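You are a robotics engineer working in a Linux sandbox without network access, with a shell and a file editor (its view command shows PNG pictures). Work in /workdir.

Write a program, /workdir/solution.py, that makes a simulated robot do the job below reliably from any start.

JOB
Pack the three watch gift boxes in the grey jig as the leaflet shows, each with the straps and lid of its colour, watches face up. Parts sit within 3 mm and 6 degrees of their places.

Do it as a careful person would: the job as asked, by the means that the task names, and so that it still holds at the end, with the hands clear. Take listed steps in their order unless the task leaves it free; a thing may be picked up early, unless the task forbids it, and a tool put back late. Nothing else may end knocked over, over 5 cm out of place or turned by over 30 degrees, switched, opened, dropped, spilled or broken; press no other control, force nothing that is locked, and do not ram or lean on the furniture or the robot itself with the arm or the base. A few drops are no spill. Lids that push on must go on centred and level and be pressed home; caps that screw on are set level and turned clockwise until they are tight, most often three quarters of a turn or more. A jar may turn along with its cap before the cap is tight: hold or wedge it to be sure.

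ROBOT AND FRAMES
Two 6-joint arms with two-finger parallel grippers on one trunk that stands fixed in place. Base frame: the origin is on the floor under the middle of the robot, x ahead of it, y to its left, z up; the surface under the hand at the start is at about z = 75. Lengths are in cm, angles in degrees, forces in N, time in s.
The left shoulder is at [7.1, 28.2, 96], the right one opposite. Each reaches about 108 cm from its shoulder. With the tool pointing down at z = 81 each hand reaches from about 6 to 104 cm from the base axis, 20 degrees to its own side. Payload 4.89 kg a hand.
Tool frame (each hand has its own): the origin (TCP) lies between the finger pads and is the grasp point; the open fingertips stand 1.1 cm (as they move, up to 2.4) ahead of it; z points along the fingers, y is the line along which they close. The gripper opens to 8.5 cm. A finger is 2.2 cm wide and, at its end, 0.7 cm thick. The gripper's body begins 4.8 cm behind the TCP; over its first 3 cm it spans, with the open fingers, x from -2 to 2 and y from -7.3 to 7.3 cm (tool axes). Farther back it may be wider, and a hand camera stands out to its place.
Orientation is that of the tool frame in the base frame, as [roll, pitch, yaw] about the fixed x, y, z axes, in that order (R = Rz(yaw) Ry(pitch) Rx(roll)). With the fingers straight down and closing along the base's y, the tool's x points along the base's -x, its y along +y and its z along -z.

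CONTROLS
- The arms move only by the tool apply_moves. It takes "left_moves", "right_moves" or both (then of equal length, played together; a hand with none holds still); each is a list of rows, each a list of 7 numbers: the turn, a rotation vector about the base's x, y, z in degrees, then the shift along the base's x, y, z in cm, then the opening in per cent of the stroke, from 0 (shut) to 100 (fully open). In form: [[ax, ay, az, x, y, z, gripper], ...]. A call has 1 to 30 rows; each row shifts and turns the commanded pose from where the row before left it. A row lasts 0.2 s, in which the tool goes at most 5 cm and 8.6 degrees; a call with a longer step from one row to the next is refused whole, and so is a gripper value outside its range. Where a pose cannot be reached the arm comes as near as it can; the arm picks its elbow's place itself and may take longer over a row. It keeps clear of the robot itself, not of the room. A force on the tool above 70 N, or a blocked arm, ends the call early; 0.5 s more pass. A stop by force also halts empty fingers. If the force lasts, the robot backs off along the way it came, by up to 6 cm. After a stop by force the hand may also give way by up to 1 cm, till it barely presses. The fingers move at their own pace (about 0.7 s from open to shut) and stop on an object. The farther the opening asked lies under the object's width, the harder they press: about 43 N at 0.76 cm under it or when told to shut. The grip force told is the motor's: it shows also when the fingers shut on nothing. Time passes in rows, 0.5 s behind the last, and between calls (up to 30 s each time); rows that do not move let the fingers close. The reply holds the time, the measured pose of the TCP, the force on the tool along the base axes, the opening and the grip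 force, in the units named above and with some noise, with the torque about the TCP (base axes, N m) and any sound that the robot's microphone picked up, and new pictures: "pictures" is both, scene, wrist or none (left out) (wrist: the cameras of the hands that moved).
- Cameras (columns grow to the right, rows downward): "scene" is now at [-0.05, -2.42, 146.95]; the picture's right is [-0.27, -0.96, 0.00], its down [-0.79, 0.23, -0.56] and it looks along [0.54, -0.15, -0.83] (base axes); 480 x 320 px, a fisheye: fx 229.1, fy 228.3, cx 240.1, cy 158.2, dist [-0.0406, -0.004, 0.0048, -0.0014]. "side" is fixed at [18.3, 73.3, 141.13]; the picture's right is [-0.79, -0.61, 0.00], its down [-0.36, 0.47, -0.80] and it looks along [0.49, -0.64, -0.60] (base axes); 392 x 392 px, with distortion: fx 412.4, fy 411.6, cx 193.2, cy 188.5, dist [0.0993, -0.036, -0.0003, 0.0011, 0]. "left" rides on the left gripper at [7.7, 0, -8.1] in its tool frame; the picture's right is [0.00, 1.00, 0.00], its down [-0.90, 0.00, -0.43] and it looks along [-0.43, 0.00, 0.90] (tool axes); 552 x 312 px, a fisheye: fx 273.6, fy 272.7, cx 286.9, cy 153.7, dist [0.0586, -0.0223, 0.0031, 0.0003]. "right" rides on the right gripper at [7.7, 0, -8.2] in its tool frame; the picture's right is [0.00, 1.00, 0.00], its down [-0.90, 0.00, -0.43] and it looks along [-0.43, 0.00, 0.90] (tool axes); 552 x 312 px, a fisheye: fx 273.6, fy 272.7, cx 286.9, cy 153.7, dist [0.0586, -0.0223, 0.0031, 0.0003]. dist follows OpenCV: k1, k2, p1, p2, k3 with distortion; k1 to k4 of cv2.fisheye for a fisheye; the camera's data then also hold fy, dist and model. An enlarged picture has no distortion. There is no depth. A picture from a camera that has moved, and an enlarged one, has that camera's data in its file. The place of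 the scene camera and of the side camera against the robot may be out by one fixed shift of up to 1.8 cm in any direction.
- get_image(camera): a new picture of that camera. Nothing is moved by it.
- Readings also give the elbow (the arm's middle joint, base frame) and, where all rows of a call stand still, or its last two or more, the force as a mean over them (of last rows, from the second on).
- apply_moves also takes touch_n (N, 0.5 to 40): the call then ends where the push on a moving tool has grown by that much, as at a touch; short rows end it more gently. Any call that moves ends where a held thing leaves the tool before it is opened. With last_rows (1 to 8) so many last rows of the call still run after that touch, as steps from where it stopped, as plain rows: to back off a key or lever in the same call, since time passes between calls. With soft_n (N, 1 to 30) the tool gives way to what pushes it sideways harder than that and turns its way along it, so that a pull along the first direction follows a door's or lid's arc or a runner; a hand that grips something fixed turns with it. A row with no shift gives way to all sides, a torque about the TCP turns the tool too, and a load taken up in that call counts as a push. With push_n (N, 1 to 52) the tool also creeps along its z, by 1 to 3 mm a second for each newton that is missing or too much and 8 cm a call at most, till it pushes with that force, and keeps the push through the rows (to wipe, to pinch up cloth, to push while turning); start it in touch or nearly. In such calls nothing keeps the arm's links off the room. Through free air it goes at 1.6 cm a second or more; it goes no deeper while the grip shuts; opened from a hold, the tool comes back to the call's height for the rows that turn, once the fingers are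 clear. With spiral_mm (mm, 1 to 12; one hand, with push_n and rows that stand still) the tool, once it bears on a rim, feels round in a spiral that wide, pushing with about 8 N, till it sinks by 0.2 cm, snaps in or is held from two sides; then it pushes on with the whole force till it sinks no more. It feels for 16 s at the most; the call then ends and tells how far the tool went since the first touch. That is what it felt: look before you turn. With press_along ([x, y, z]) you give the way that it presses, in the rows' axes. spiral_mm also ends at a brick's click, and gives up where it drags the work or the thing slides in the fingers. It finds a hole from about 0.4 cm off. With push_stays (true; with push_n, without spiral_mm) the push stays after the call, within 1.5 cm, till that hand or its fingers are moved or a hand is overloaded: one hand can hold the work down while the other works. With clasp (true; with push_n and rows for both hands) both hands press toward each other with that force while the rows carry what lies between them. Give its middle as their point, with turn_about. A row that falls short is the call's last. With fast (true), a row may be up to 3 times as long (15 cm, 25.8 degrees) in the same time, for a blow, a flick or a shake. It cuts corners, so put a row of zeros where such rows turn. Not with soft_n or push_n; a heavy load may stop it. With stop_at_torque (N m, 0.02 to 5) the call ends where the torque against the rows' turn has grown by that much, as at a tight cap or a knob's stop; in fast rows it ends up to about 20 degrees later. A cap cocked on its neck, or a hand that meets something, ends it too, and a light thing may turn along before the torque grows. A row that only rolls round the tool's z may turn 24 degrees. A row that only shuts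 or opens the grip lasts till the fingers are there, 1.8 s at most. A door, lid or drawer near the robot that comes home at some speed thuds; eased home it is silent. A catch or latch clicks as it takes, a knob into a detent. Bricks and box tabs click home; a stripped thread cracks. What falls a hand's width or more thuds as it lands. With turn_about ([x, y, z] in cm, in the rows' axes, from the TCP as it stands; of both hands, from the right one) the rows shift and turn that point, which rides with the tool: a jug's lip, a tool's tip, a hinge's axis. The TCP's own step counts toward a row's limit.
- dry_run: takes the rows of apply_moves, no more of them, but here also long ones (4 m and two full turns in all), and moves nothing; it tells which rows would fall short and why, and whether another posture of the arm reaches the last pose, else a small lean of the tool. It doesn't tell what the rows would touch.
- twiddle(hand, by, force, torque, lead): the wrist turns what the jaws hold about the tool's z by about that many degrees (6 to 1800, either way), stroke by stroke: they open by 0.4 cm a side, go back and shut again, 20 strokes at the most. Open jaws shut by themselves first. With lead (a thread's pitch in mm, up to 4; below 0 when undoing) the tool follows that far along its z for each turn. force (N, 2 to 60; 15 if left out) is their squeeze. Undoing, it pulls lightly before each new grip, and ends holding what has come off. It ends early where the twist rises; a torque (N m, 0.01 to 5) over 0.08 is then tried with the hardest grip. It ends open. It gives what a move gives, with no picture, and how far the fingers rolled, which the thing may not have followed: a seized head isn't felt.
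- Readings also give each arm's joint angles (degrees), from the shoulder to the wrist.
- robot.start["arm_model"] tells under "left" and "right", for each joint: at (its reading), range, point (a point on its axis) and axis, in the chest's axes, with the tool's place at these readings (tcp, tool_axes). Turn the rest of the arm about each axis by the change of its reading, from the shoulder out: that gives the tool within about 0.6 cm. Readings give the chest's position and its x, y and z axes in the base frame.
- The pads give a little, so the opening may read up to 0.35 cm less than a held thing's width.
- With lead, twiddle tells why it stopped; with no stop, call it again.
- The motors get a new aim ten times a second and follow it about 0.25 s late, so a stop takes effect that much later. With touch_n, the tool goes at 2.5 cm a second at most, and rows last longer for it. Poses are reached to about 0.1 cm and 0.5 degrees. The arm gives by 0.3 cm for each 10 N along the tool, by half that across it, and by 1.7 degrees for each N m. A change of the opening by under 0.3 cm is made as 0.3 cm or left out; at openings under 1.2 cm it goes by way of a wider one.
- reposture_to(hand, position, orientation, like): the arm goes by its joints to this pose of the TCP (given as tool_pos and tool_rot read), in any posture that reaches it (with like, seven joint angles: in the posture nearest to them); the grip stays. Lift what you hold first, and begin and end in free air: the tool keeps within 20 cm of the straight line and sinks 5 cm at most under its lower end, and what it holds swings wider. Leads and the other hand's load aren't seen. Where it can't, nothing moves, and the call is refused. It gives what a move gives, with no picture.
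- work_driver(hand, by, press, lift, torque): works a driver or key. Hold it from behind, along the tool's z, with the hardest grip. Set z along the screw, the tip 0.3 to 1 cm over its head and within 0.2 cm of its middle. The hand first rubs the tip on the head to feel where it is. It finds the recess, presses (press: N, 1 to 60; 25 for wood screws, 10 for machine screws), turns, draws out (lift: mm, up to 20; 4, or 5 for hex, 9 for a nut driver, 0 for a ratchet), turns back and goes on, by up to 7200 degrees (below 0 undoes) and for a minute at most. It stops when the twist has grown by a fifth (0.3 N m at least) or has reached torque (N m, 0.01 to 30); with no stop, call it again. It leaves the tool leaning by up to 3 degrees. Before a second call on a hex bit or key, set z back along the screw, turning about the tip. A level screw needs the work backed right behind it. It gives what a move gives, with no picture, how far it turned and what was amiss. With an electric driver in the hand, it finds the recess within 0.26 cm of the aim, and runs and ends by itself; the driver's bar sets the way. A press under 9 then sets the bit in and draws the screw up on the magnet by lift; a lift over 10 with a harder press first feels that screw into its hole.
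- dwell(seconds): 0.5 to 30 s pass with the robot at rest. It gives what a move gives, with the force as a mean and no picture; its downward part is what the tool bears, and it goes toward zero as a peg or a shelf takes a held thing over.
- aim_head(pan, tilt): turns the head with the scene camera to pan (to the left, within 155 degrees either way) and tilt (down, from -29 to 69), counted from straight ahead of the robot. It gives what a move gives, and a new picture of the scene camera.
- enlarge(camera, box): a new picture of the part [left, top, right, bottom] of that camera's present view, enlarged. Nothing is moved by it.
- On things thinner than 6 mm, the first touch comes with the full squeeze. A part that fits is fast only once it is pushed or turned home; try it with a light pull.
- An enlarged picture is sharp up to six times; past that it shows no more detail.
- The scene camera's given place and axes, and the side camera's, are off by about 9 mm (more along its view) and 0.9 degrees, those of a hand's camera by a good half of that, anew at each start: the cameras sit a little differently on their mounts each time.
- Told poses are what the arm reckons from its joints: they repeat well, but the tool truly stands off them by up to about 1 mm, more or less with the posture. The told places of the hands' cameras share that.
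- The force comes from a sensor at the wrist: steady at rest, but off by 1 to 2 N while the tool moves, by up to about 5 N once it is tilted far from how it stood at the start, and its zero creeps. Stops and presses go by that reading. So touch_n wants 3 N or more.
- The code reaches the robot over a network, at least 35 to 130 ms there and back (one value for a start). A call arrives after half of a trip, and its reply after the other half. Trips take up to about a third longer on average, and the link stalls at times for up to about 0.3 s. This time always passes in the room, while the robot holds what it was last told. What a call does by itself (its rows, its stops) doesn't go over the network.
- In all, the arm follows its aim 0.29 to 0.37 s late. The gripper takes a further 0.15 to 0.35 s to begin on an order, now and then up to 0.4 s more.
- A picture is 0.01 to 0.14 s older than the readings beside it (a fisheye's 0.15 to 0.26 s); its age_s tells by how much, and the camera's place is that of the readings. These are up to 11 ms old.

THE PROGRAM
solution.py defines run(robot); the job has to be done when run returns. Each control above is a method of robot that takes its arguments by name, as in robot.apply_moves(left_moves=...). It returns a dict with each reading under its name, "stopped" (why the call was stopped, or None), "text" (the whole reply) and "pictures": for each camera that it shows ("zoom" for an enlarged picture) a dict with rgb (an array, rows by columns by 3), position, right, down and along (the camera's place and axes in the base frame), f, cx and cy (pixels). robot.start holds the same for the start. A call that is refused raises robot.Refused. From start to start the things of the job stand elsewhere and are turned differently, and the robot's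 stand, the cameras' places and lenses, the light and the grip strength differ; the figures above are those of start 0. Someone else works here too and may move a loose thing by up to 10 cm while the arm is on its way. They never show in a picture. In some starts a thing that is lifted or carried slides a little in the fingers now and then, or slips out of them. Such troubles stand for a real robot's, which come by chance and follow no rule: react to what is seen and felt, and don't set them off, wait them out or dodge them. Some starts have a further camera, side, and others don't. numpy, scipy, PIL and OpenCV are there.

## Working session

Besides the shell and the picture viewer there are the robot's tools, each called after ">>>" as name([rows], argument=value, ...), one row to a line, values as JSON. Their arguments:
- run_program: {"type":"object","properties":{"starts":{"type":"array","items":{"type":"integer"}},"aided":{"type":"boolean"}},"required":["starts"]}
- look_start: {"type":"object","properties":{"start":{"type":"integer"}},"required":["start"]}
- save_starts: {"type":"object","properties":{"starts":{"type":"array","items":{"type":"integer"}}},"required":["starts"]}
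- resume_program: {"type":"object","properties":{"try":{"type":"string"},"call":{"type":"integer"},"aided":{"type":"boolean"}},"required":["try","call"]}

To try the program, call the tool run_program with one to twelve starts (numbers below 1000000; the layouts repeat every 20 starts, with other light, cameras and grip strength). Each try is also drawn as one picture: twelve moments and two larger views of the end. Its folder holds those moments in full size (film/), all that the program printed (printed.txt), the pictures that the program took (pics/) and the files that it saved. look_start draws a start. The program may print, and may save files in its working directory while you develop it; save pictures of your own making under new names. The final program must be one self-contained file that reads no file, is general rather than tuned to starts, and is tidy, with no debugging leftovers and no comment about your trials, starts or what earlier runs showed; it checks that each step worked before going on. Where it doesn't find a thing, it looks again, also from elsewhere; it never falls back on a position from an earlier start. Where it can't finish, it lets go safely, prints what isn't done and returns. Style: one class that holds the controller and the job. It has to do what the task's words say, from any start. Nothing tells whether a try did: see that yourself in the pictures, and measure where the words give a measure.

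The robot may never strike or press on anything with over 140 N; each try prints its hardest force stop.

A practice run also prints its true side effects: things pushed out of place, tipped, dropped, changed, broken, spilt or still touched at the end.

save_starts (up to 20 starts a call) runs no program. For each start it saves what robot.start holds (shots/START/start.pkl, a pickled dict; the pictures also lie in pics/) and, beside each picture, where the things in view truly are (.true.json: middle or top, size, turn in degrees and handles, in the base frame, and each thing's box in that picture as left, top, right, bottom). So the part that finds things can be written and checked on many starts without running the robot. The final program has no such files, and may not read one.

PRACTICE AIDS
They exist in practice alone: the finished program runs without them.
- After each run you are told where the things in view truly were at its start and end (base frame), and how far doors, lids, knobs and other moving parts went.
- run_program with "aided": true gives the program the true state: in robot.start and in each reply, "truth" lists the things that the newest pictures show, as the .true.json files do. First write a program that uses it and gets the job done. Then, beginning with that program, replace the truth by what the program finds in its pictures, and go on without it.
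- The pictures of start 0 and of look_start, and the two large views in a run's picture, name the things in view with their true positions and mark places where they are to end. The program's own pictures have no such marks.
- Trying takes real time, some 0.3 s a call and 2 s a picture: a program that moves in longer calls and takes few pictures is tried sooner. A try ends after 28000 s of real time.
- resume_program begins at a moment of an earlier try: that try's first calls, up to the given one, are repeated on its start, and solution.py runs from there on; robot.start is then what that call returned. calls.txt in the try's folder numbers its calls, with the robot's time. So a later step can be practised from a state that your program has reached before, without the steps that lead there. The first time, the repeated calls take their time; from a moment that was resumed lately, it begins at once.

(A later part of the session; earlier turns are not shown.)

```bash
        level, level_support = locate(shape, views, seat, (0.1, 0.1, 0.1, turning, 0.5, 0.5), (0.2, 0.2, 0, 2 * turning, 0, 0), lowest)
        where, support = locate(shape, views, seat, (0.3, 0.3, 0.3, 3 * turning, 4, 4), (0.7, 0.7, 0.6, 5 * turning, 0, 0), lowest)
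        print('   level', offset(seat, level).round(2), round(level_support, 2), 'free', offset(seat, where).round(2), round(support, 2))  #DBG
        if support < level_support + 0.03:
            where, support = level, level_support
        part = judge(views[0], kind, where, support)
        miss = offset(seat, where)
        print('   inspect', miss.round(2), round(support, 2), part and round(part.match, 2))  #DBG
        if part is None or part.colour not in (None, nest.colour) or support < 0.45:
            return None
        part.flat = False
        limits = (0.4, 0.4, 0.22, 4, 1.5, 3) if shape.length > 5 else (0.4, 0.4, 0.28, 4, 4, 4)
        if (np.abs(miss) < limits).all():
            nest.packed[kind] = np.linalg.inv(self.jig[hand]) @ seat @ pose(miss[0], miss[1], 0, miss[3])
            if kind in ('straps', 'watch', 'charger'):
                self.remeasure(hand, nest, step.on, surroundings, 1.0)
            if self.off_centre(hand, nest, kind) > 0.24:
                del nest.packed[kind]
        return part

    def off_centre(self, hand, nest, kind):
        return np.hypot(*offset(self.seat_of(hand, nest, kind), self.jig[hand] @ nest.packed[kind])[:2])

    def trace(self, hand, nest, kind, place):
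        """Finds out what has become of a part that was last at this place, and draws it to the middle if it is nearly there."""
        colour = nest.colour if kind in COLOURED else None
        seat = self.seat_of(hand, nest, kind)
        part = self.inspect(hand, nest, kind) if np.linalg.norm(place - seat[:2, 3]) < 1.5 else None
        if part is None:
            part = self.search_round(kind, colour, place)
            if part and part.lying == 'upright' and np.linalg.norm(part.pose[:3, 3] - seat[:3, 3]) < 0.7:
                self.forget(part)
                part = self.inspect(self.active, nest, kind) or part
        for _ in range(3):
            if not part or part.lying != 'upright' or kind in nest.packed and self.off_centre(hand, nest, kind) < 0.17:
                break
            reach = {'straps': (2.0, 1.5, 2.0, 10), 'watch': (0.4, 0.3, 0.2, 5)}.get(kind, 0)
            if not (np.abs(offset(seat, part.pose)[:4]) < reach).all():
                break
            print('   nudge')  #DBG
            self.drag(self.active, part, self.seat_of(self.active, nest, kind)[:2, 3] - part.pose[:2, 3])
            part = self.inspect(self.active, nest, kind) or self.search_round(kind, colour, seat[:2, 3])
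        if part and kind not in nest.packed:
            self.forget(part)
            self.loose.append(part)
            part.score += 1

    def pack(self, nest, kind):
        """Makes one attempt at getting a part into its place."""
        print(kind, nest.colour, self.reading['t'])  #DBG
        part = self.find(kind, nest.colour if kind in COLOURED else None)
        nest.attempts[kind] += 1 if part else ATTEMPTS
        if part and self.pick(part, nest):
            hand = self.active
            if not (self.held.lying == 'upright' and self.put_in(hand, nest)) and self.holding(hand):
                self.put_back(hand)
            self.trace(hand, nest, kind, self.release(hand))

    def recheck(self):
        """Looks again at the uppermost packed parts, which a fallen part may have disturbed."""
        for nest in self.nests:
            kinds = list(nest.packed)
            for kind in kinds[3:] if kinds[-1:] in (['watch'], ['charger']) else kinds[-1:]:
                print('   recheck', kind, nest.colour)  #DBG
                hand = self.hand_for((self.jig[HANDS[0]] @ nest.place)[:2, 3])
                self.trace(hand, nest, kind, self.seat_of(hand, nest, kind)[:2, 3])

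    def missing(self):
        """The steps that are left, in their order, as (nest, kind)."""
        return [(nest, kind) for kind in STEPS for nest in self.nests if kind not in nest.packed]

    def run(self):
        try:
            self.survey()
            while steps := [(nest, kind) for nest, kind in self.missing() if max(nest.attempts.values(), default=0) < ATTEMPTS]:
                nest, kind = steps[0]
                self.pack(nest, kind)
                if self.mishap and kind in nest.packed:
                    self.mishap = False
                    self.recheck()
        except (RuntimeError, self.robot.Refused) as trouble:
            print('Not done:', trouble)
            if self.held:
                self.put_back(self.active)
                self.release(self.active)
        for nest, kind in self.missing():
            print('Not done: the %s of the %s box' % (kind, nest.colour))
        if self.nests and not self.missing():
            print('All three boxes are packed.')
        if self.active:
            self.park(self.active)

E
python3 e3.py && python3 - <<'E'
from ed import *
sub(C,"""        if not any(self.travel(hand, pose(48, SIDE[hand] * 48, 98)) for _ in range(3)):
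            raise RuntimeError('the %s arm could not be drawn back' % hand)
        self.active = None
""","""        if any(self.travel(hand, pose(48, SIDE[hand] * 48, 98)) for _ in range(3)):
            self.active = None
""")
sub(C,"""            self.park(self.active)
        self.active = hand
""","""            self.park(self.active)
            if self.active:
                raise RuntimeError('the %s arm could not be drawn back' % self.active)
        self.active = hand
""")
sub(C,"""sum(outline_distance(x, y - other, 6, 2.7) < 3 for other in others + [end[1]] * (x.size == 0))""","""sum(outline_distance(x, y - other, 6, 2.7) < 3 for other in others)""")
sub(C,"pickle.dump(dict(n=self.dbg_n, view={k: v for k, v in vars(view).items() if k not in ('rgb', 'smooth', 'clear')}, held=self.held,","lean = lambda p: p and SimpleNamespace(**{**vars(p), 'shape': None})  #DBG\n            pickle.dump(dict(n=self.dbg_n, view={k: v for k, v in vars(view).items() if k not in ('rgb', 'smooth', 'clear')}, held=lean(self.held),")
sub(C,"loose=self.loose, more","loose=[lean(p) for p in self.loose], more")
sub('rv.py',"""        s.pics=[None]""","""        for q in s.rec[1:]:
            for p in q['loose']+[q['held']]:
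                if p: p.lying=getattr(p,'lying','upright'); p.shape=LYING[p.lying][p.kind]
        s.pics=[None]""")
sub('rv.py',"p.active=r['view']['name']","p.active=r['view']['name']; p.refusals=[]; p.opening={h:r['view']['gap'] for h in HANDS}; vars(p).update(r.get('more',{}))")
sub('mkres.py',"st.update(rec.get('more',{}))","st.update(rec.get('more',{}))\nfor q in st['loose']+[st['held']]:\n    if q: q.shape=None")
sub('mkres.py',"    if p.held: p.opening[p.active]=SHAPES[p.held.kind].width-SQUEEZE","    for q in p.loose+[p.held]:\n        if q: q.shape=LYING[q.lying][q.kind]\n    if p.held: p.opening[p.active]=p.held.width-SQUEEZE")
sub('sv.py',"SHAPES[p.held.kind]","p.held.shape"); sub('sv.py',"SHAPES[q.kind]","q.shape")
sub('stats.py',"('inspect','down','held','base')","('inspect','down','held','first','base')")
E
python3 build.py dbg && grep -n "solid(\|SHAPES\[part\|SHAPES\[self.held" solution.py | cut -c1-140
```

```text
191:def solid(shape):
942:        tops = [carry(where, solid(shape))[:, 2].max() for shape, where in self.things(hand)
1277:        return self.look(hand, carry(where, solid(shape) * (1.1, 1.1, 1) + np.sign(solid(shape)) * (border, border, 0)))
1486:            shown = np.minimum(solid(SHAPES[on]), (0 if shape.length > 5 else np.inf, np.inf, np.inf))
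1515:                highest = carry(np.linalg.inv(seat) @ self.where(hand) @ self.held.grip, solid(shape)[::2])[:, 2].max()
```

```bash
cd /workdir && ls && wc -l part_*.py && cat part_ctrl.py | head -420
```

```text
body.py
build.py
cal0.pkl
cal0.py
col.py
devlib.py
drops.py
e1.py
e2.py
e3.py
ed.py
gaps.py
jigfit.py
jigfit2.py
lg.sh
mkres.py
mktour.py
mont.py
new_ctrl.txt
off.py
old
ov.py
part_ctrl.py
part_find.py
part_vision.py
pics
runs
rv.py
shots
solution.py
start0
stats.py
sv.py
t1.py
t2.py
t3.py
t4.py
t5.py
t6.py
t7.py
tfind.py
tfind2.py
tour.py
v.png
v2.png
x1.py
  957 part_ctrl.py
  290 part_find.py
  435 part_vision.py
 1682 total


# ---------------------------------------------------------------- the arms

ARM_BASE_X, ARM_BASE_Y, SHOULDER_Z = 6.0, 42.0, 96.0
ARM_LENGTH, WRIST_HEIGHT, WRIST_BACK, WRIST_ASIDE = 81.4, 24.2, 10.0, 13.4
EASY_STRETCH, FULL_STRETCH = 0.975, 0.995
SIDE = {'left': 1, 'right': -1}


def wrap(angle):
    return (angle + 180) % 360 - 180


def arm_heading(hand, where):
    """The yaw of the plane in which the arm bends when its hand is at this pose."""
    x, y = carry(where, (0, 0, WRIST_HEIGHT))[:2] - (ARM_BASE_X, SIDE[hand] * ARM_BASE_Y)
    return np.degrees(np.arctan2(y, x) + SIDE[hand] * np.arcsin(min(WRIST_ASIDE / np.hypot(x, y), 1)))


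def inner_wrist(hand, where):
    """How far out and up from the shoulder the forearm ends when the hand is at this pose."""
    plane = pose(ARM_BASE_X, SIDE[hand] * ARM_BASE_Y, SHOULDER_Z, arm_heading(hand, where))
    local = np.linalg.inv(plane) @ where
    wrist, up = carry(local, (0, 0, WRIST_HEIGHT))[[0, 2]], local[[0, 2], 2]
    return wrist + WRIST_BACK * np.array([-up[1], up[0]]) / np.linalg.norm(up)


def stretch(hand, where):
    """The share of the arm's length that this pose takes."""
    return np.linalg.norm(inner_wrist(hand, where)) / ARM_LENGTH


def unwound(hand, where):
    """The pose's coordinates, with the yaw that the wrist can turn to without winding up."""
    values, heading = coordinates(where), arm_heading(hand, where)
    values[3] = heading + wrap(values[3] - heading)
    return values


def reachable(hand, where):
    return (stretch(hand, where) < FULL_STRETCH and abs(unwound(hand, where)[3] - arm_heading(hand, where)) < 171
            and inner_wrist(hand, where)[1] + SHOULDER_Z > TABLE_Z + 11 and where[2, 2] > np.cos(np.radians(70)))


def drawn_in(hand, where):
    """The pose, shifted toward the arm's base as far as it takes to keep the elbow bent."""
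    way = np.array([ARM_BASE_X, SIDE[hand] * ARM_BASE_Y]) - where[:2, 3]
    while stretch(hand, where) > EASY_STRETCH + 0.008:
        where = pose(*0.3 * way / np.linalg.norm(way)) @ where
    return where


def raised(where, height):
    return pose(z=height) @ where


def whole(values, step):
    return np.rint(values / step) * step


def finger_points(gap):
    """Points on the outside of the fingers and their links, in the hand's frame."""
    inner, tip = gap / 2, -tip_reach(gap)
    rings = ((1.1, 0.0, 0.75, 0.0), (1.1, 0.0, 1.2, 1.8), (1.6, 0.3, 2.4, 3.6), (2.2, 0.0, 3.3, 5.6))
    points = np.vstack([corners(np.linspace(-half, half, 3), (inner + near, inner + far), (tip + up,))
                        for half, near, far, up in rings])
    return np.vstack([points, points * (1, -1, 1)])


def hand_points(gap):
    """Points on the outside of the fingers, the gripper, its camera and the wrist, in the hand's frame."""
    parts = [finger_points(gap), corners((-2.2, 2.2), np.linspace(-4, 4, 5), (4.5,)),
             corners(np.linspace(-10.5, -4.5, 5), (-2.6, 0, 2.6), (5.5, 11))]
    angles = np.radians(np.arange(0, 360, 20))
    parts += [np.c_[radius * np.cos(angles), radius * np.sin(angles), np.full(len(angles), z)]
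              for radius, z in ((4.2, 7.5), (5.0, 14), (6.0, 19), (6.0, 26))]
    return np.vstack(parts)


def clearance(points, things):
    """How far points stay off all these things, given as (shape, pose); below zero if one lies inside."""
    least = np.inf
    for shape, where in things:
        x, y, z = ((points - where[:3, 3]) @ where[:3, :3]).T
        aside = outline_distance(x - shape.middle, y, shape.length / 2, shape.width / 2, shape.radius)
        least = min(least, np.maximum(aside, z - shape.height).min())
    return least


# ---------------------------------------------------------------- the job

# seat: the height of the packed part over the jig's plate.  rim: that of what lies under the fingertips then.
# depth: how far the fingertips reach down the part's side.  fall: how far it may drop into its seat.
# on: the part that takes it.  along: its place there.  turns: the ways in which it may lie.
STEPS = {kind: SimpleNamespace(**dict(zip(('seat', 'rim', 'depth', 'fall', 'on', 'along', 'turns'), values)))
         for kind, values in {
    'bottom': (0.0, 0.55, 1.3, 0.3, None, 0.0, (0, 180)),
    'straps': (0.15, 1.9, 0.85, 1.75, 'bottom', 0.0, (0,)),
    'inlay': (1.15, 1.9, 1.15, 0.45, 'bottom', 0.0, (0,)),
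    'watch': (2.75, 3.15, 1.0, 0.4, 'inlay', POCKETS['watch'][0], (0,)),
    'charger': (2.75, 3.15, 0.85, 0.4, 'inlay', POCKETS['charger'][0], range(0, 360, 15)),
    'lid': (1.9, 1.9, 1.9, 0.4, 'inlay', 0.0, (0, 180))}.items()}
SHIFT_STEP, TURN_STEP = 0.1, 0.5
SQUEEZE = 0.35
TOUCH = 4.0
HOVER = 7.0
ATTEMPTS = 12
PROBES = ((0, 0), (0, 0), (0, 0.1), (0, -0.1), (0.1, 0), (-0.1, 0), (0.1, 0.1), (-0.1, -0.1), (0.1, -0.1), (-0.1, 0.1))


class Packer:
    """Drives the two arms and packs the boxes."""

    def __init__(self, robot):
        np.set_printoptions(suppress=True, linewidth=200)  #DBG
        self.robot = robot
        self.reading = robot.start
        self.opening = {hand: STROKE for hand in HANDS}
        self.lens = {hand: robot.start['pictures'][hand] for hand in HANDS}
        self.mount = {hand: np.linalg.inv(self.where(hand)) @ self.camera_of(self.lens[hand]) for hand in HANDS}
        self.correction = {hand: np.eye(4) for hand in HANDS}
        self.gain = {hand: np.ones(3, np.float32) for hand in HANDS}
        self.focus = {hand: 1.0 for hand in HANDS}
        self.jig = {}
        self.leaflet = None
        self.floor = TABLE_Z
        self.active = None
        self.held = None
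        self.loose = []
        self.nests = []
        self.free_places = []
        self.refusals = []
        self.came_from = None
        self.mishap = False

    # ------------------------------------------------------------ moving

    def where(self, hand):
        matrix = pose(*self.reading[hand + '_tool_pos'], *self.reading[hand + '_tool_rot'][::-1])
        matrix[:3, :3] = matrix[:3, :3] @ TOOL_TO_HAND
        return matrix

    def move(self, hand, goals, speed=4.5, rest=0, **options):
        """Goes straight from goal to goal, at about speed cm a row.  False if the arm didn't get there."""
        here, self.came_from = self.where(hand), self.where(hand)[:2, 3]
        track = [unwound(hand, here)]
        for goal in goals:
            start, change = track[-1], unwound(hand, goal) - track[-1]
            count = int(np.ceil(max(np.linalg.norm(change[:3]) / speed, np.abs(change[3:]).sum() / 7.6, 0.5)))
            paces = np.array([0.4] + [1.0] * count + [0.4] if count > 1 and speed > 1 else [1.0] * count)
            track += [start + change * part for part in np.cumsum(paces) / paces.sum()]
        rows, places = [], []
        for values in track[1:] + track[-1:] * rest:
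            goal = pose(*values)
            turn = whole(Rotation.from_matrix(goal[:3, :3] @ here[:3, :3].T).as_rotvec(degrees=True), TURN_STEP)
            shift = whole(goal[:3, 3] - here[:3, 3], SHIFT_STEP)
            here[:3, :3] = Rotation.from_rotvec(turn, degrees=True).as_matrix() @ here[:3, :3]
            here[:3, 3] += shift
            rows.append(np.round([*turn, *shift, 100 * self.opening[hand] / STROKE], 3).tolist())
            places.append(here[:3, 3].copy())
        for first in range(0, len(rows), 30):
            self.reading = self.robot.apply_moves(**{hand + '_moves': rows[first:first + 30]}, **options)
            if self.reading['stopped']:
                if 'as much as was asked' not in self.reading['stopped']: print('   STOP', self.reading['stopped'], self.reading[hand + '_tool_pos'], self.reading[hand + '_finger_gap'], self.reading[hand + '_grip_force'], self.reading['t'])  #DBG
                return False
            if np.linalg.norm(self.where(hand)[:3, 3] - places[:first + 30][-1]) > 0.6:
                print('   SHORT', hand, places[:first + 30][-1], self.reading[hand + '_tool_pos'], self.reading['text'][-300:])  #DBG
                return False
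        return True

    def settle(self, hand, goal):
        """Takes out what is left of the way to a pose that has just been moved to."""
        if np.abs(self.where(hand)[:2, 3] - goal[:2, 3]).max() < 0.6 * SHIFT_STEP:
            return True
        return self.move(hand, [goal], rest=1)

    def holding(self, hand):
        return self.reading[hand + '_grip_force'] > 1.5

    def set_opening(self, hand, gap):
        self.opening[hand] = min(gap, STROKE)
        row = [0, 0, 0, 0, 0, 0, 100 * self.opening[hand] / STROKE]
        self.reading = self.robot.apply_moves(**{hand + '_moves': [row] * 3})

    def leaflet_gap(self, where, gap, load=()):
        """How far the hand at this pose, and the points of its load, stay off the leaflet."""
        if self.leaflet is None:
            return np.inf
        points = np.vstack([hand_points(gap), np.reshape(load, (-1, 3))])
        x, y, z = carry(np.linalg.inv(self.leaflet) @ where, points).T
        front = (z * LEAFLET_LEAN - x * LEAFLET_HEIGHT) / np.hypot(LEAFLET_LEAN, LEAFLET_HEIGHT)
        return np.max([front, np.abs(y) - LEAFLET_HALF_WIDTH, z - LEAFLET_HEIGHT], 0).min()

    def load_points(self):
        return carry(self.held.grip, self.held.shape.points[::4]) if self.held else np.zeros((0, 3))

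    def packed_things(self, hand, nests):
        """The parts in these nests and the jig under them, as (shape, pose), from the top down."""
        return [(SHAPES[kind], self.jig[hand] @ nest.packed[kind])
                for nest in nests for kind in reversed(nest.packed)] + [(JIG, self.jig[hand])]

    def things(self, hand, but=None):
        """All that is known to lie on the table, as (shape, pose)."""
        if not self.nests:
            return []
        guides = [(GUIDE, self.jig[hand] @ nest.place @ pose(*place))
                  for nest in self.nests for place in corners((-5.5, 5.5), (-2.2, 2.2), (0,))]
        return [(part.shape, part.pose) for part in self.loose if part is not but] + self.packed_things(hand, self.nests) + guides

    def travel_height(self, hand, way):
        """The lowest height of the TCP at which the hand and its load pass over the parts on this way of poses."""
        outline = np.vstack([hand_points(self.opening[hand]), self.load_points()])
        points = np.vstack([carry(raised(where, -where[2, 3]), outline) for where in way])
        drop = -points[:, 2].min()
        low = points[points[:, 2] < 6 - drop, :2]
        tops = [carry(where, solid(shape))[:, 2].max() for shape, where in self.things(hand)
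                if clearance(np.c_[low, np.full(len(low), where[2, 3])], [(shape, where)]) < 3]
        return max([self.floor + 2.0] + tops) + drop + (1.4 if self.held else 2.0)

    def travel(self, hand, goal):
        """Goes up, across and down to a pose, round the leaflet if that is in the way."""
        self.take_turn(hand)
        start, end = unwound(hand, self.where(hand)), unwound(hand, goal)
        stops = [start, end]
        gaps = [self.leaflet_gap(pose(*values), self.opening[hand], self.load_points())
                for values in np.linspace(*(np.r_[values[:2], max(start[2], end[2]), values[3:]] for values in stops), 30)]
        if min(gaps) < min(gaps[0] - 0.2, gaps[-1] - 0.2, 2.5):
            safe = carry(self.leaflet, corners((-13,), (-30, 30), (0,)))[:, 0].min()
            stops[1:1] = [np.r_[min(values[0], safe), values[1:]] for values in stops]
        way = [pose(*values) for a, b in zip(stops, stops[1:]) for values in np.linspace(a, b, 20)]
        height = max(start[2], end[2], self.travel_height(hand, way))
        stops = [pose(*values[:2], height, *values[3:]) for values in stops]
        stops = [unwound(hand, drawn_in(hand, stop) if stretch(hand, stop) > FULL_STRETCH else stop) for stop in stops] + [end]
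        stops = [b for a, b in zip([start] + stops, stops) if np.abs(b - a).max() > 0.05] or [end]
        return self.move(hand, [pose(*values) for values in stops], speed=3.5 if self.held else 4.7, rest=2)

    def hovering(self, hand, where):
        """The pose, raised or lowered to where the hand and its load are just clear of the parts."""
        return drawn_in(hand, raised(where, self.travel_height(hand, [where]) + 0.1 - where[2, 3]))

    def take_turn(self, hand):
        """Gets the other arm out of the way before this one works."""
        if self.active not in (None, hand):
            self.park(self.active)
            if self.active:
                raise RuntimeError('the %s arm could not be drawn back' % self.active)
        self.active = hand

    def park(self, hand):
        self.active = hand
        if any(self.travel(hand, pose(48, SIDE[hand] * 48, 98)) for _ in range(3)):
            self.active = None

    # ------------------------------------------------------------ looking

    @staticmethod
    def camera_of(picture):
        matrix = pose(*picture['position'])
        matrix[:3, :3] = Rotation.from_matrix(np.c_[picture['right'], picture['down'], picture['along']]).as_matrix()
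        return matrix

    def look(self, hand, points=None):
        """An enlarged picture from the hand's camera: of the square that holds these points, or the largest."""
        lens = self.lens[hand]
        height, width = lens['rgb'].shape[:2]
        middle, half = np.array([lens['cx'], height / 2]), height / 2
        if points is not None:
            local = carry(np.linalg.inv(self.where(hand) @ self.mount[hand] @ self.correction[hand]), points)
            aside = np.linalg.norm(local[:, :2], axis=1, keepdims=True) + 1e-9
            angle = np.arctan2(aside, local[:, 2:])
            pixels = local[:, :2] / aside * angle * (1 + lens['dist'][0] * angle ** 2) * lens['f'] + (lens['cx'], lens['cy'])
            middle, half = (pixels.min(0) + pixels.max(0)) / 2, np.clip(np.ptp(pixels, axis=0).max() / 2 + 8, 50, half)
        middle = np.clip(middle, half, (width - half, height - half))
        picture = self.robot.enlarge(camera=hand, box=[int(v) for v in (*(middle - half), *(middle + half))])
        self.dbg_truth = picture.get('truth')  #DBG
        picture = picture['pictures']['zoom']
        rgb = np.asarray(picture['rgb'], np.uint8)
        where = self.camera_of(picture) @ np.linalg.inv(self.mount[hand])
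        where[:3, 3] = self.reading[hand + '_tool_pos']
        view = SimpleNamespace(rgb=rgb, smooth=cv2.GaussianBlur(rgb, (0, 0), 1.0), name=hand, hand=where,
                               told=where @ self.mount[hand], told_f=picture['f'], gap=self.reading[hand + '_finger_gap'],
                               centre=np.array([picture['cx'], picture['cy']]) - 0.25)
        self.register(view)
        self.dbg_view(view)  #DBG
        return view

    def register(self, view):
        """Gives a picture its corrected camera and colours, and marks what the fingers and the leaflet hide."""
        view.gain, view.f = self.gain[view.name], view.told_f * self.focus[view.name]
        view.camera = view.told @ self.correction[view.name]
        fingers = [carry(view.hand, block) for block in finger_blocks(view.gap)]
        calibrated = not np.allclose(self.correction[view.name], np.eye(4))
        hidden = cover(view, fingers, 0.12 if calibrated else 0.6)
        if self.leaflet is not None and calibrated:
            block = leaflet_block(self.leaflet)
            if (carry(np.linalg.inv(view.camera), block)[:, 2] > 2).all():
                hidden |= cover(view, [block])
        hidden[:3] = hidden[-3:] = hidden[:, :3] = hidden[:, -3:] = True
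        view.clear = np.uint8(255) * ~hidden

    def hand_for(self, point):
        if self.active and abs(point[1]) < 8 and stretch(self.active, pose(point[0], point[1], 86)) < 0.9:
            return self.active
        return 'left' if point[1] > 0 else 'right'

    def look_down_at(self, point, height, yaw=0.0):
        """A wide picture of the table round a point, from this height or, near the leaflet, from higher up."""
        hand = self.hand_for(point)
        goal = pose(point[0], point[1], height, yaw) @ pose(5.5 - 0.14 * (height + 9 - self.floor), pitch=12)
        while self.leaflet_gap(drawn_in(hand, goal), STROKE) < 3:
            goal = pose(x=-1) @ goal
        self.opening[hand] = STROKE
        self.travel(hand, drawn_in(hand, goal))
        return self.look(hand)

    def note_parts(self, views, middle=None, radius=30):
        """Brings the list of loose parts up to date with pictures, and returns those that they show."""
        seen = [part for view in views
                for part in find_parts(view, carry(view.hand, (4, 0, 0)) if middle is None else middle, radius, self.floor)
                if self.on_table(part.pose[:3, 3])]
        found = []
        for part in sorted(seen, key=lambda part: -part.score):
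            rivals = [other for other in self.loose if covers(part, other.pose[:3, 3]) or covers(other, part.pose[:3, 3])]
            if not any(other.score > part.score < 1.3 or any(other is new for new in found) for other in rivals):
                self.forget(*rivals)
                self.loose.append(part)
                found.append(part)
        return found

    def forget(self, *parts):
        self.loose = [other for other in self.loose if not any(other is part for part in parts)]

    def on_table(self, point):
        """Whether a place is neither on the jig nor under the leaflet."""
        x, y, _ = carry(np.linalg.inv(self.jig[self.active or HANDS[0]]), point)
        behind, aside, _ = carry(np.linalg.inv(self.leaflet), point)
        return outline_distance(x + PLATE_SHIFT, y, JIG.length / 2, JIG.width / 2) > 0 and (
            behind < 0 or abs(aside) > LEAFLET_HALF_WIDTH)

    # ------------------------------------------------------------ getting to know the table

    def survey(self):
        """Finds the jig and the leaflet, calibrates both cameras on the jig and lists the loose parts."""
        for hand in HANDS:
            self.move(hand, [raised(self.where(hand), max(106 - self.where(hand)[2, 3], 0.1))])
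        self.park('right')
        views, fixtures = [], None
        for shift in (0, 10):
            for side in (1, -1):
                for x, y in ((42, 48), (62, 48), (82, 48), (82, 17), (62, 17), (42, 17)):
                    views.append(self.look_down_at((x + shift, side * (y - shift / 2)), 106))
            for hand in HANDS:
                self.gain[hand] = white_gain(np.vstack([view.rgb[::8, ::8].reshape(-1, 3) for view in views if view.name == hand]))
            for view in views:
                self.register(view)
            fixtures = find_fixtures(views)
            if fixtures:
                break
        if not fixtures:
            raise RuntimeError('the jig and the leaflet were not found')
        jig, self.leaflet = fixtures
        print('fixtures', coordinates(jig).round(1), coordinates(self.leaflet).round(1))  #DBG
        for hand in HANDS[::-1]:
            jig_views = self.calibrate(hand, jig)
        self.floor = np.mean([self.jig[hand][2, 3] for hand in HANDS])
        self.read_tags(jig_views)
        rough, self.leaflet = self.leaflet, None
        for view in views:
            self.register(view)
        self.leaflet = locate(LEAFLET, views + jig_views, raised(rough, self.floor - rough[2, 3]),
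                              (1, 1, 0, 3, 0, 0), (3, 3, 0, 4, 0, 0))[0]
        for view in views + jig_views[:1]:
            self.register(view)
        self.note_parts(views + jig_views[:1])
        print('leaflet', coordinates(self.leaflet).round(1), len(self.loose), ' '.join('%s%s(%.0f,%.0f)' % (p.kind[:3], (p.colour or '')[:3], *p.pose[:2, 3]) for p in self.loose))  #DBG

    def calibrate(self, hand, jig):
        """Finds the camera's true place on the hand and the jig's exact pose, as this arm reckons it."""
        above = jig @ pose(-2, 0, 20)
        self.opening[hand] = STROKE
        views = []
        for goal in (above, above @ pose(yaw=85), above @ pose(yaw=-85),
                     jig @ pose(-3, -NEST_PITCH, 5.5), jig @ pose(-3, NEST_PITCH, 5.5),
                     jig @ pose(-6, 8 * SIDE[hand], 5.5, -70 * SIDE[hand])):
            self.travel(hand, drawn_in(hand, goal))
            views.append(self.look(hand))
        jig = raised(jig, self.feel_plate(hand, jig) - PLATE_HEIGHT - jig[2, 3])

        plate = corners((-8, 7), (-14, 14), (PLATE_HEIGHT,))
        apparent = []
        for view in views[:3]:
            guess = search_edges(JIG, [view], jig, np.array([3.5, 3.5, 3, 4, 0, 0]))[0]
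            guess = locate(JIG, [view], guess, (1, 1, 1, 2, 1, 1), (1, 1, 1, 1.5, 0, 0))[0]
            apparent.append(carry(np.linalg.inv(view.camera) @ guess, plate))

        def split(values):
            return pose(*values[:6]), jig @ pose(values[6], values[7], 0, values[8])

        def misses(values):
            correction, where = split(values)
            return np.concatenate([(carry(view.told @ correction, points) - carry(where, plate)).ravel()
                                   for view, points in zip(views, apparent)] + [0.05 * values[:6]])

        def scene(values):
            correction, where = split(values)
            return [(SimpleNamespace(**{**vars(view), 'camera': view.told @ correction, 'f': view.f * values[9]}), where)
                    for view in views]

        values = least_squares(misses, np.zeros(9), loss='soft_l1', f_scale=0.2).x
        values, support = fit_edges(JIG, scene, np.r_[values, 1], np.r_[np.ones(9), 0.001], (0.3, 0.15, 0.08, 0.05, 0.04))
        print('calibration', hand, values.round(3), round(support, 2), coordinates(split(values)[1]).round(2))  #DBG
        if support < 0.3:
            raise RuntimeError('the %s camera could not be calibrated on the jig' % hand)
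        (self.correction[hand], self.jig[hand]), self.focus[hand] = split(values), values[9]
        grey = carry(self.jig[hand], corners(np.linspace(-5, 5, 20), np.linspace(-13, 13, 40), (PLATE_HEIGHT,)))
        self.gain[hand] = white_gain(np.vstack([sample(view.rgb, project(view, grey[shows(view, grey)])) for view in views[:3]]))
        print('gain', self.gain[hand])  #DBG
        for view in views:
            self.register(view)
```

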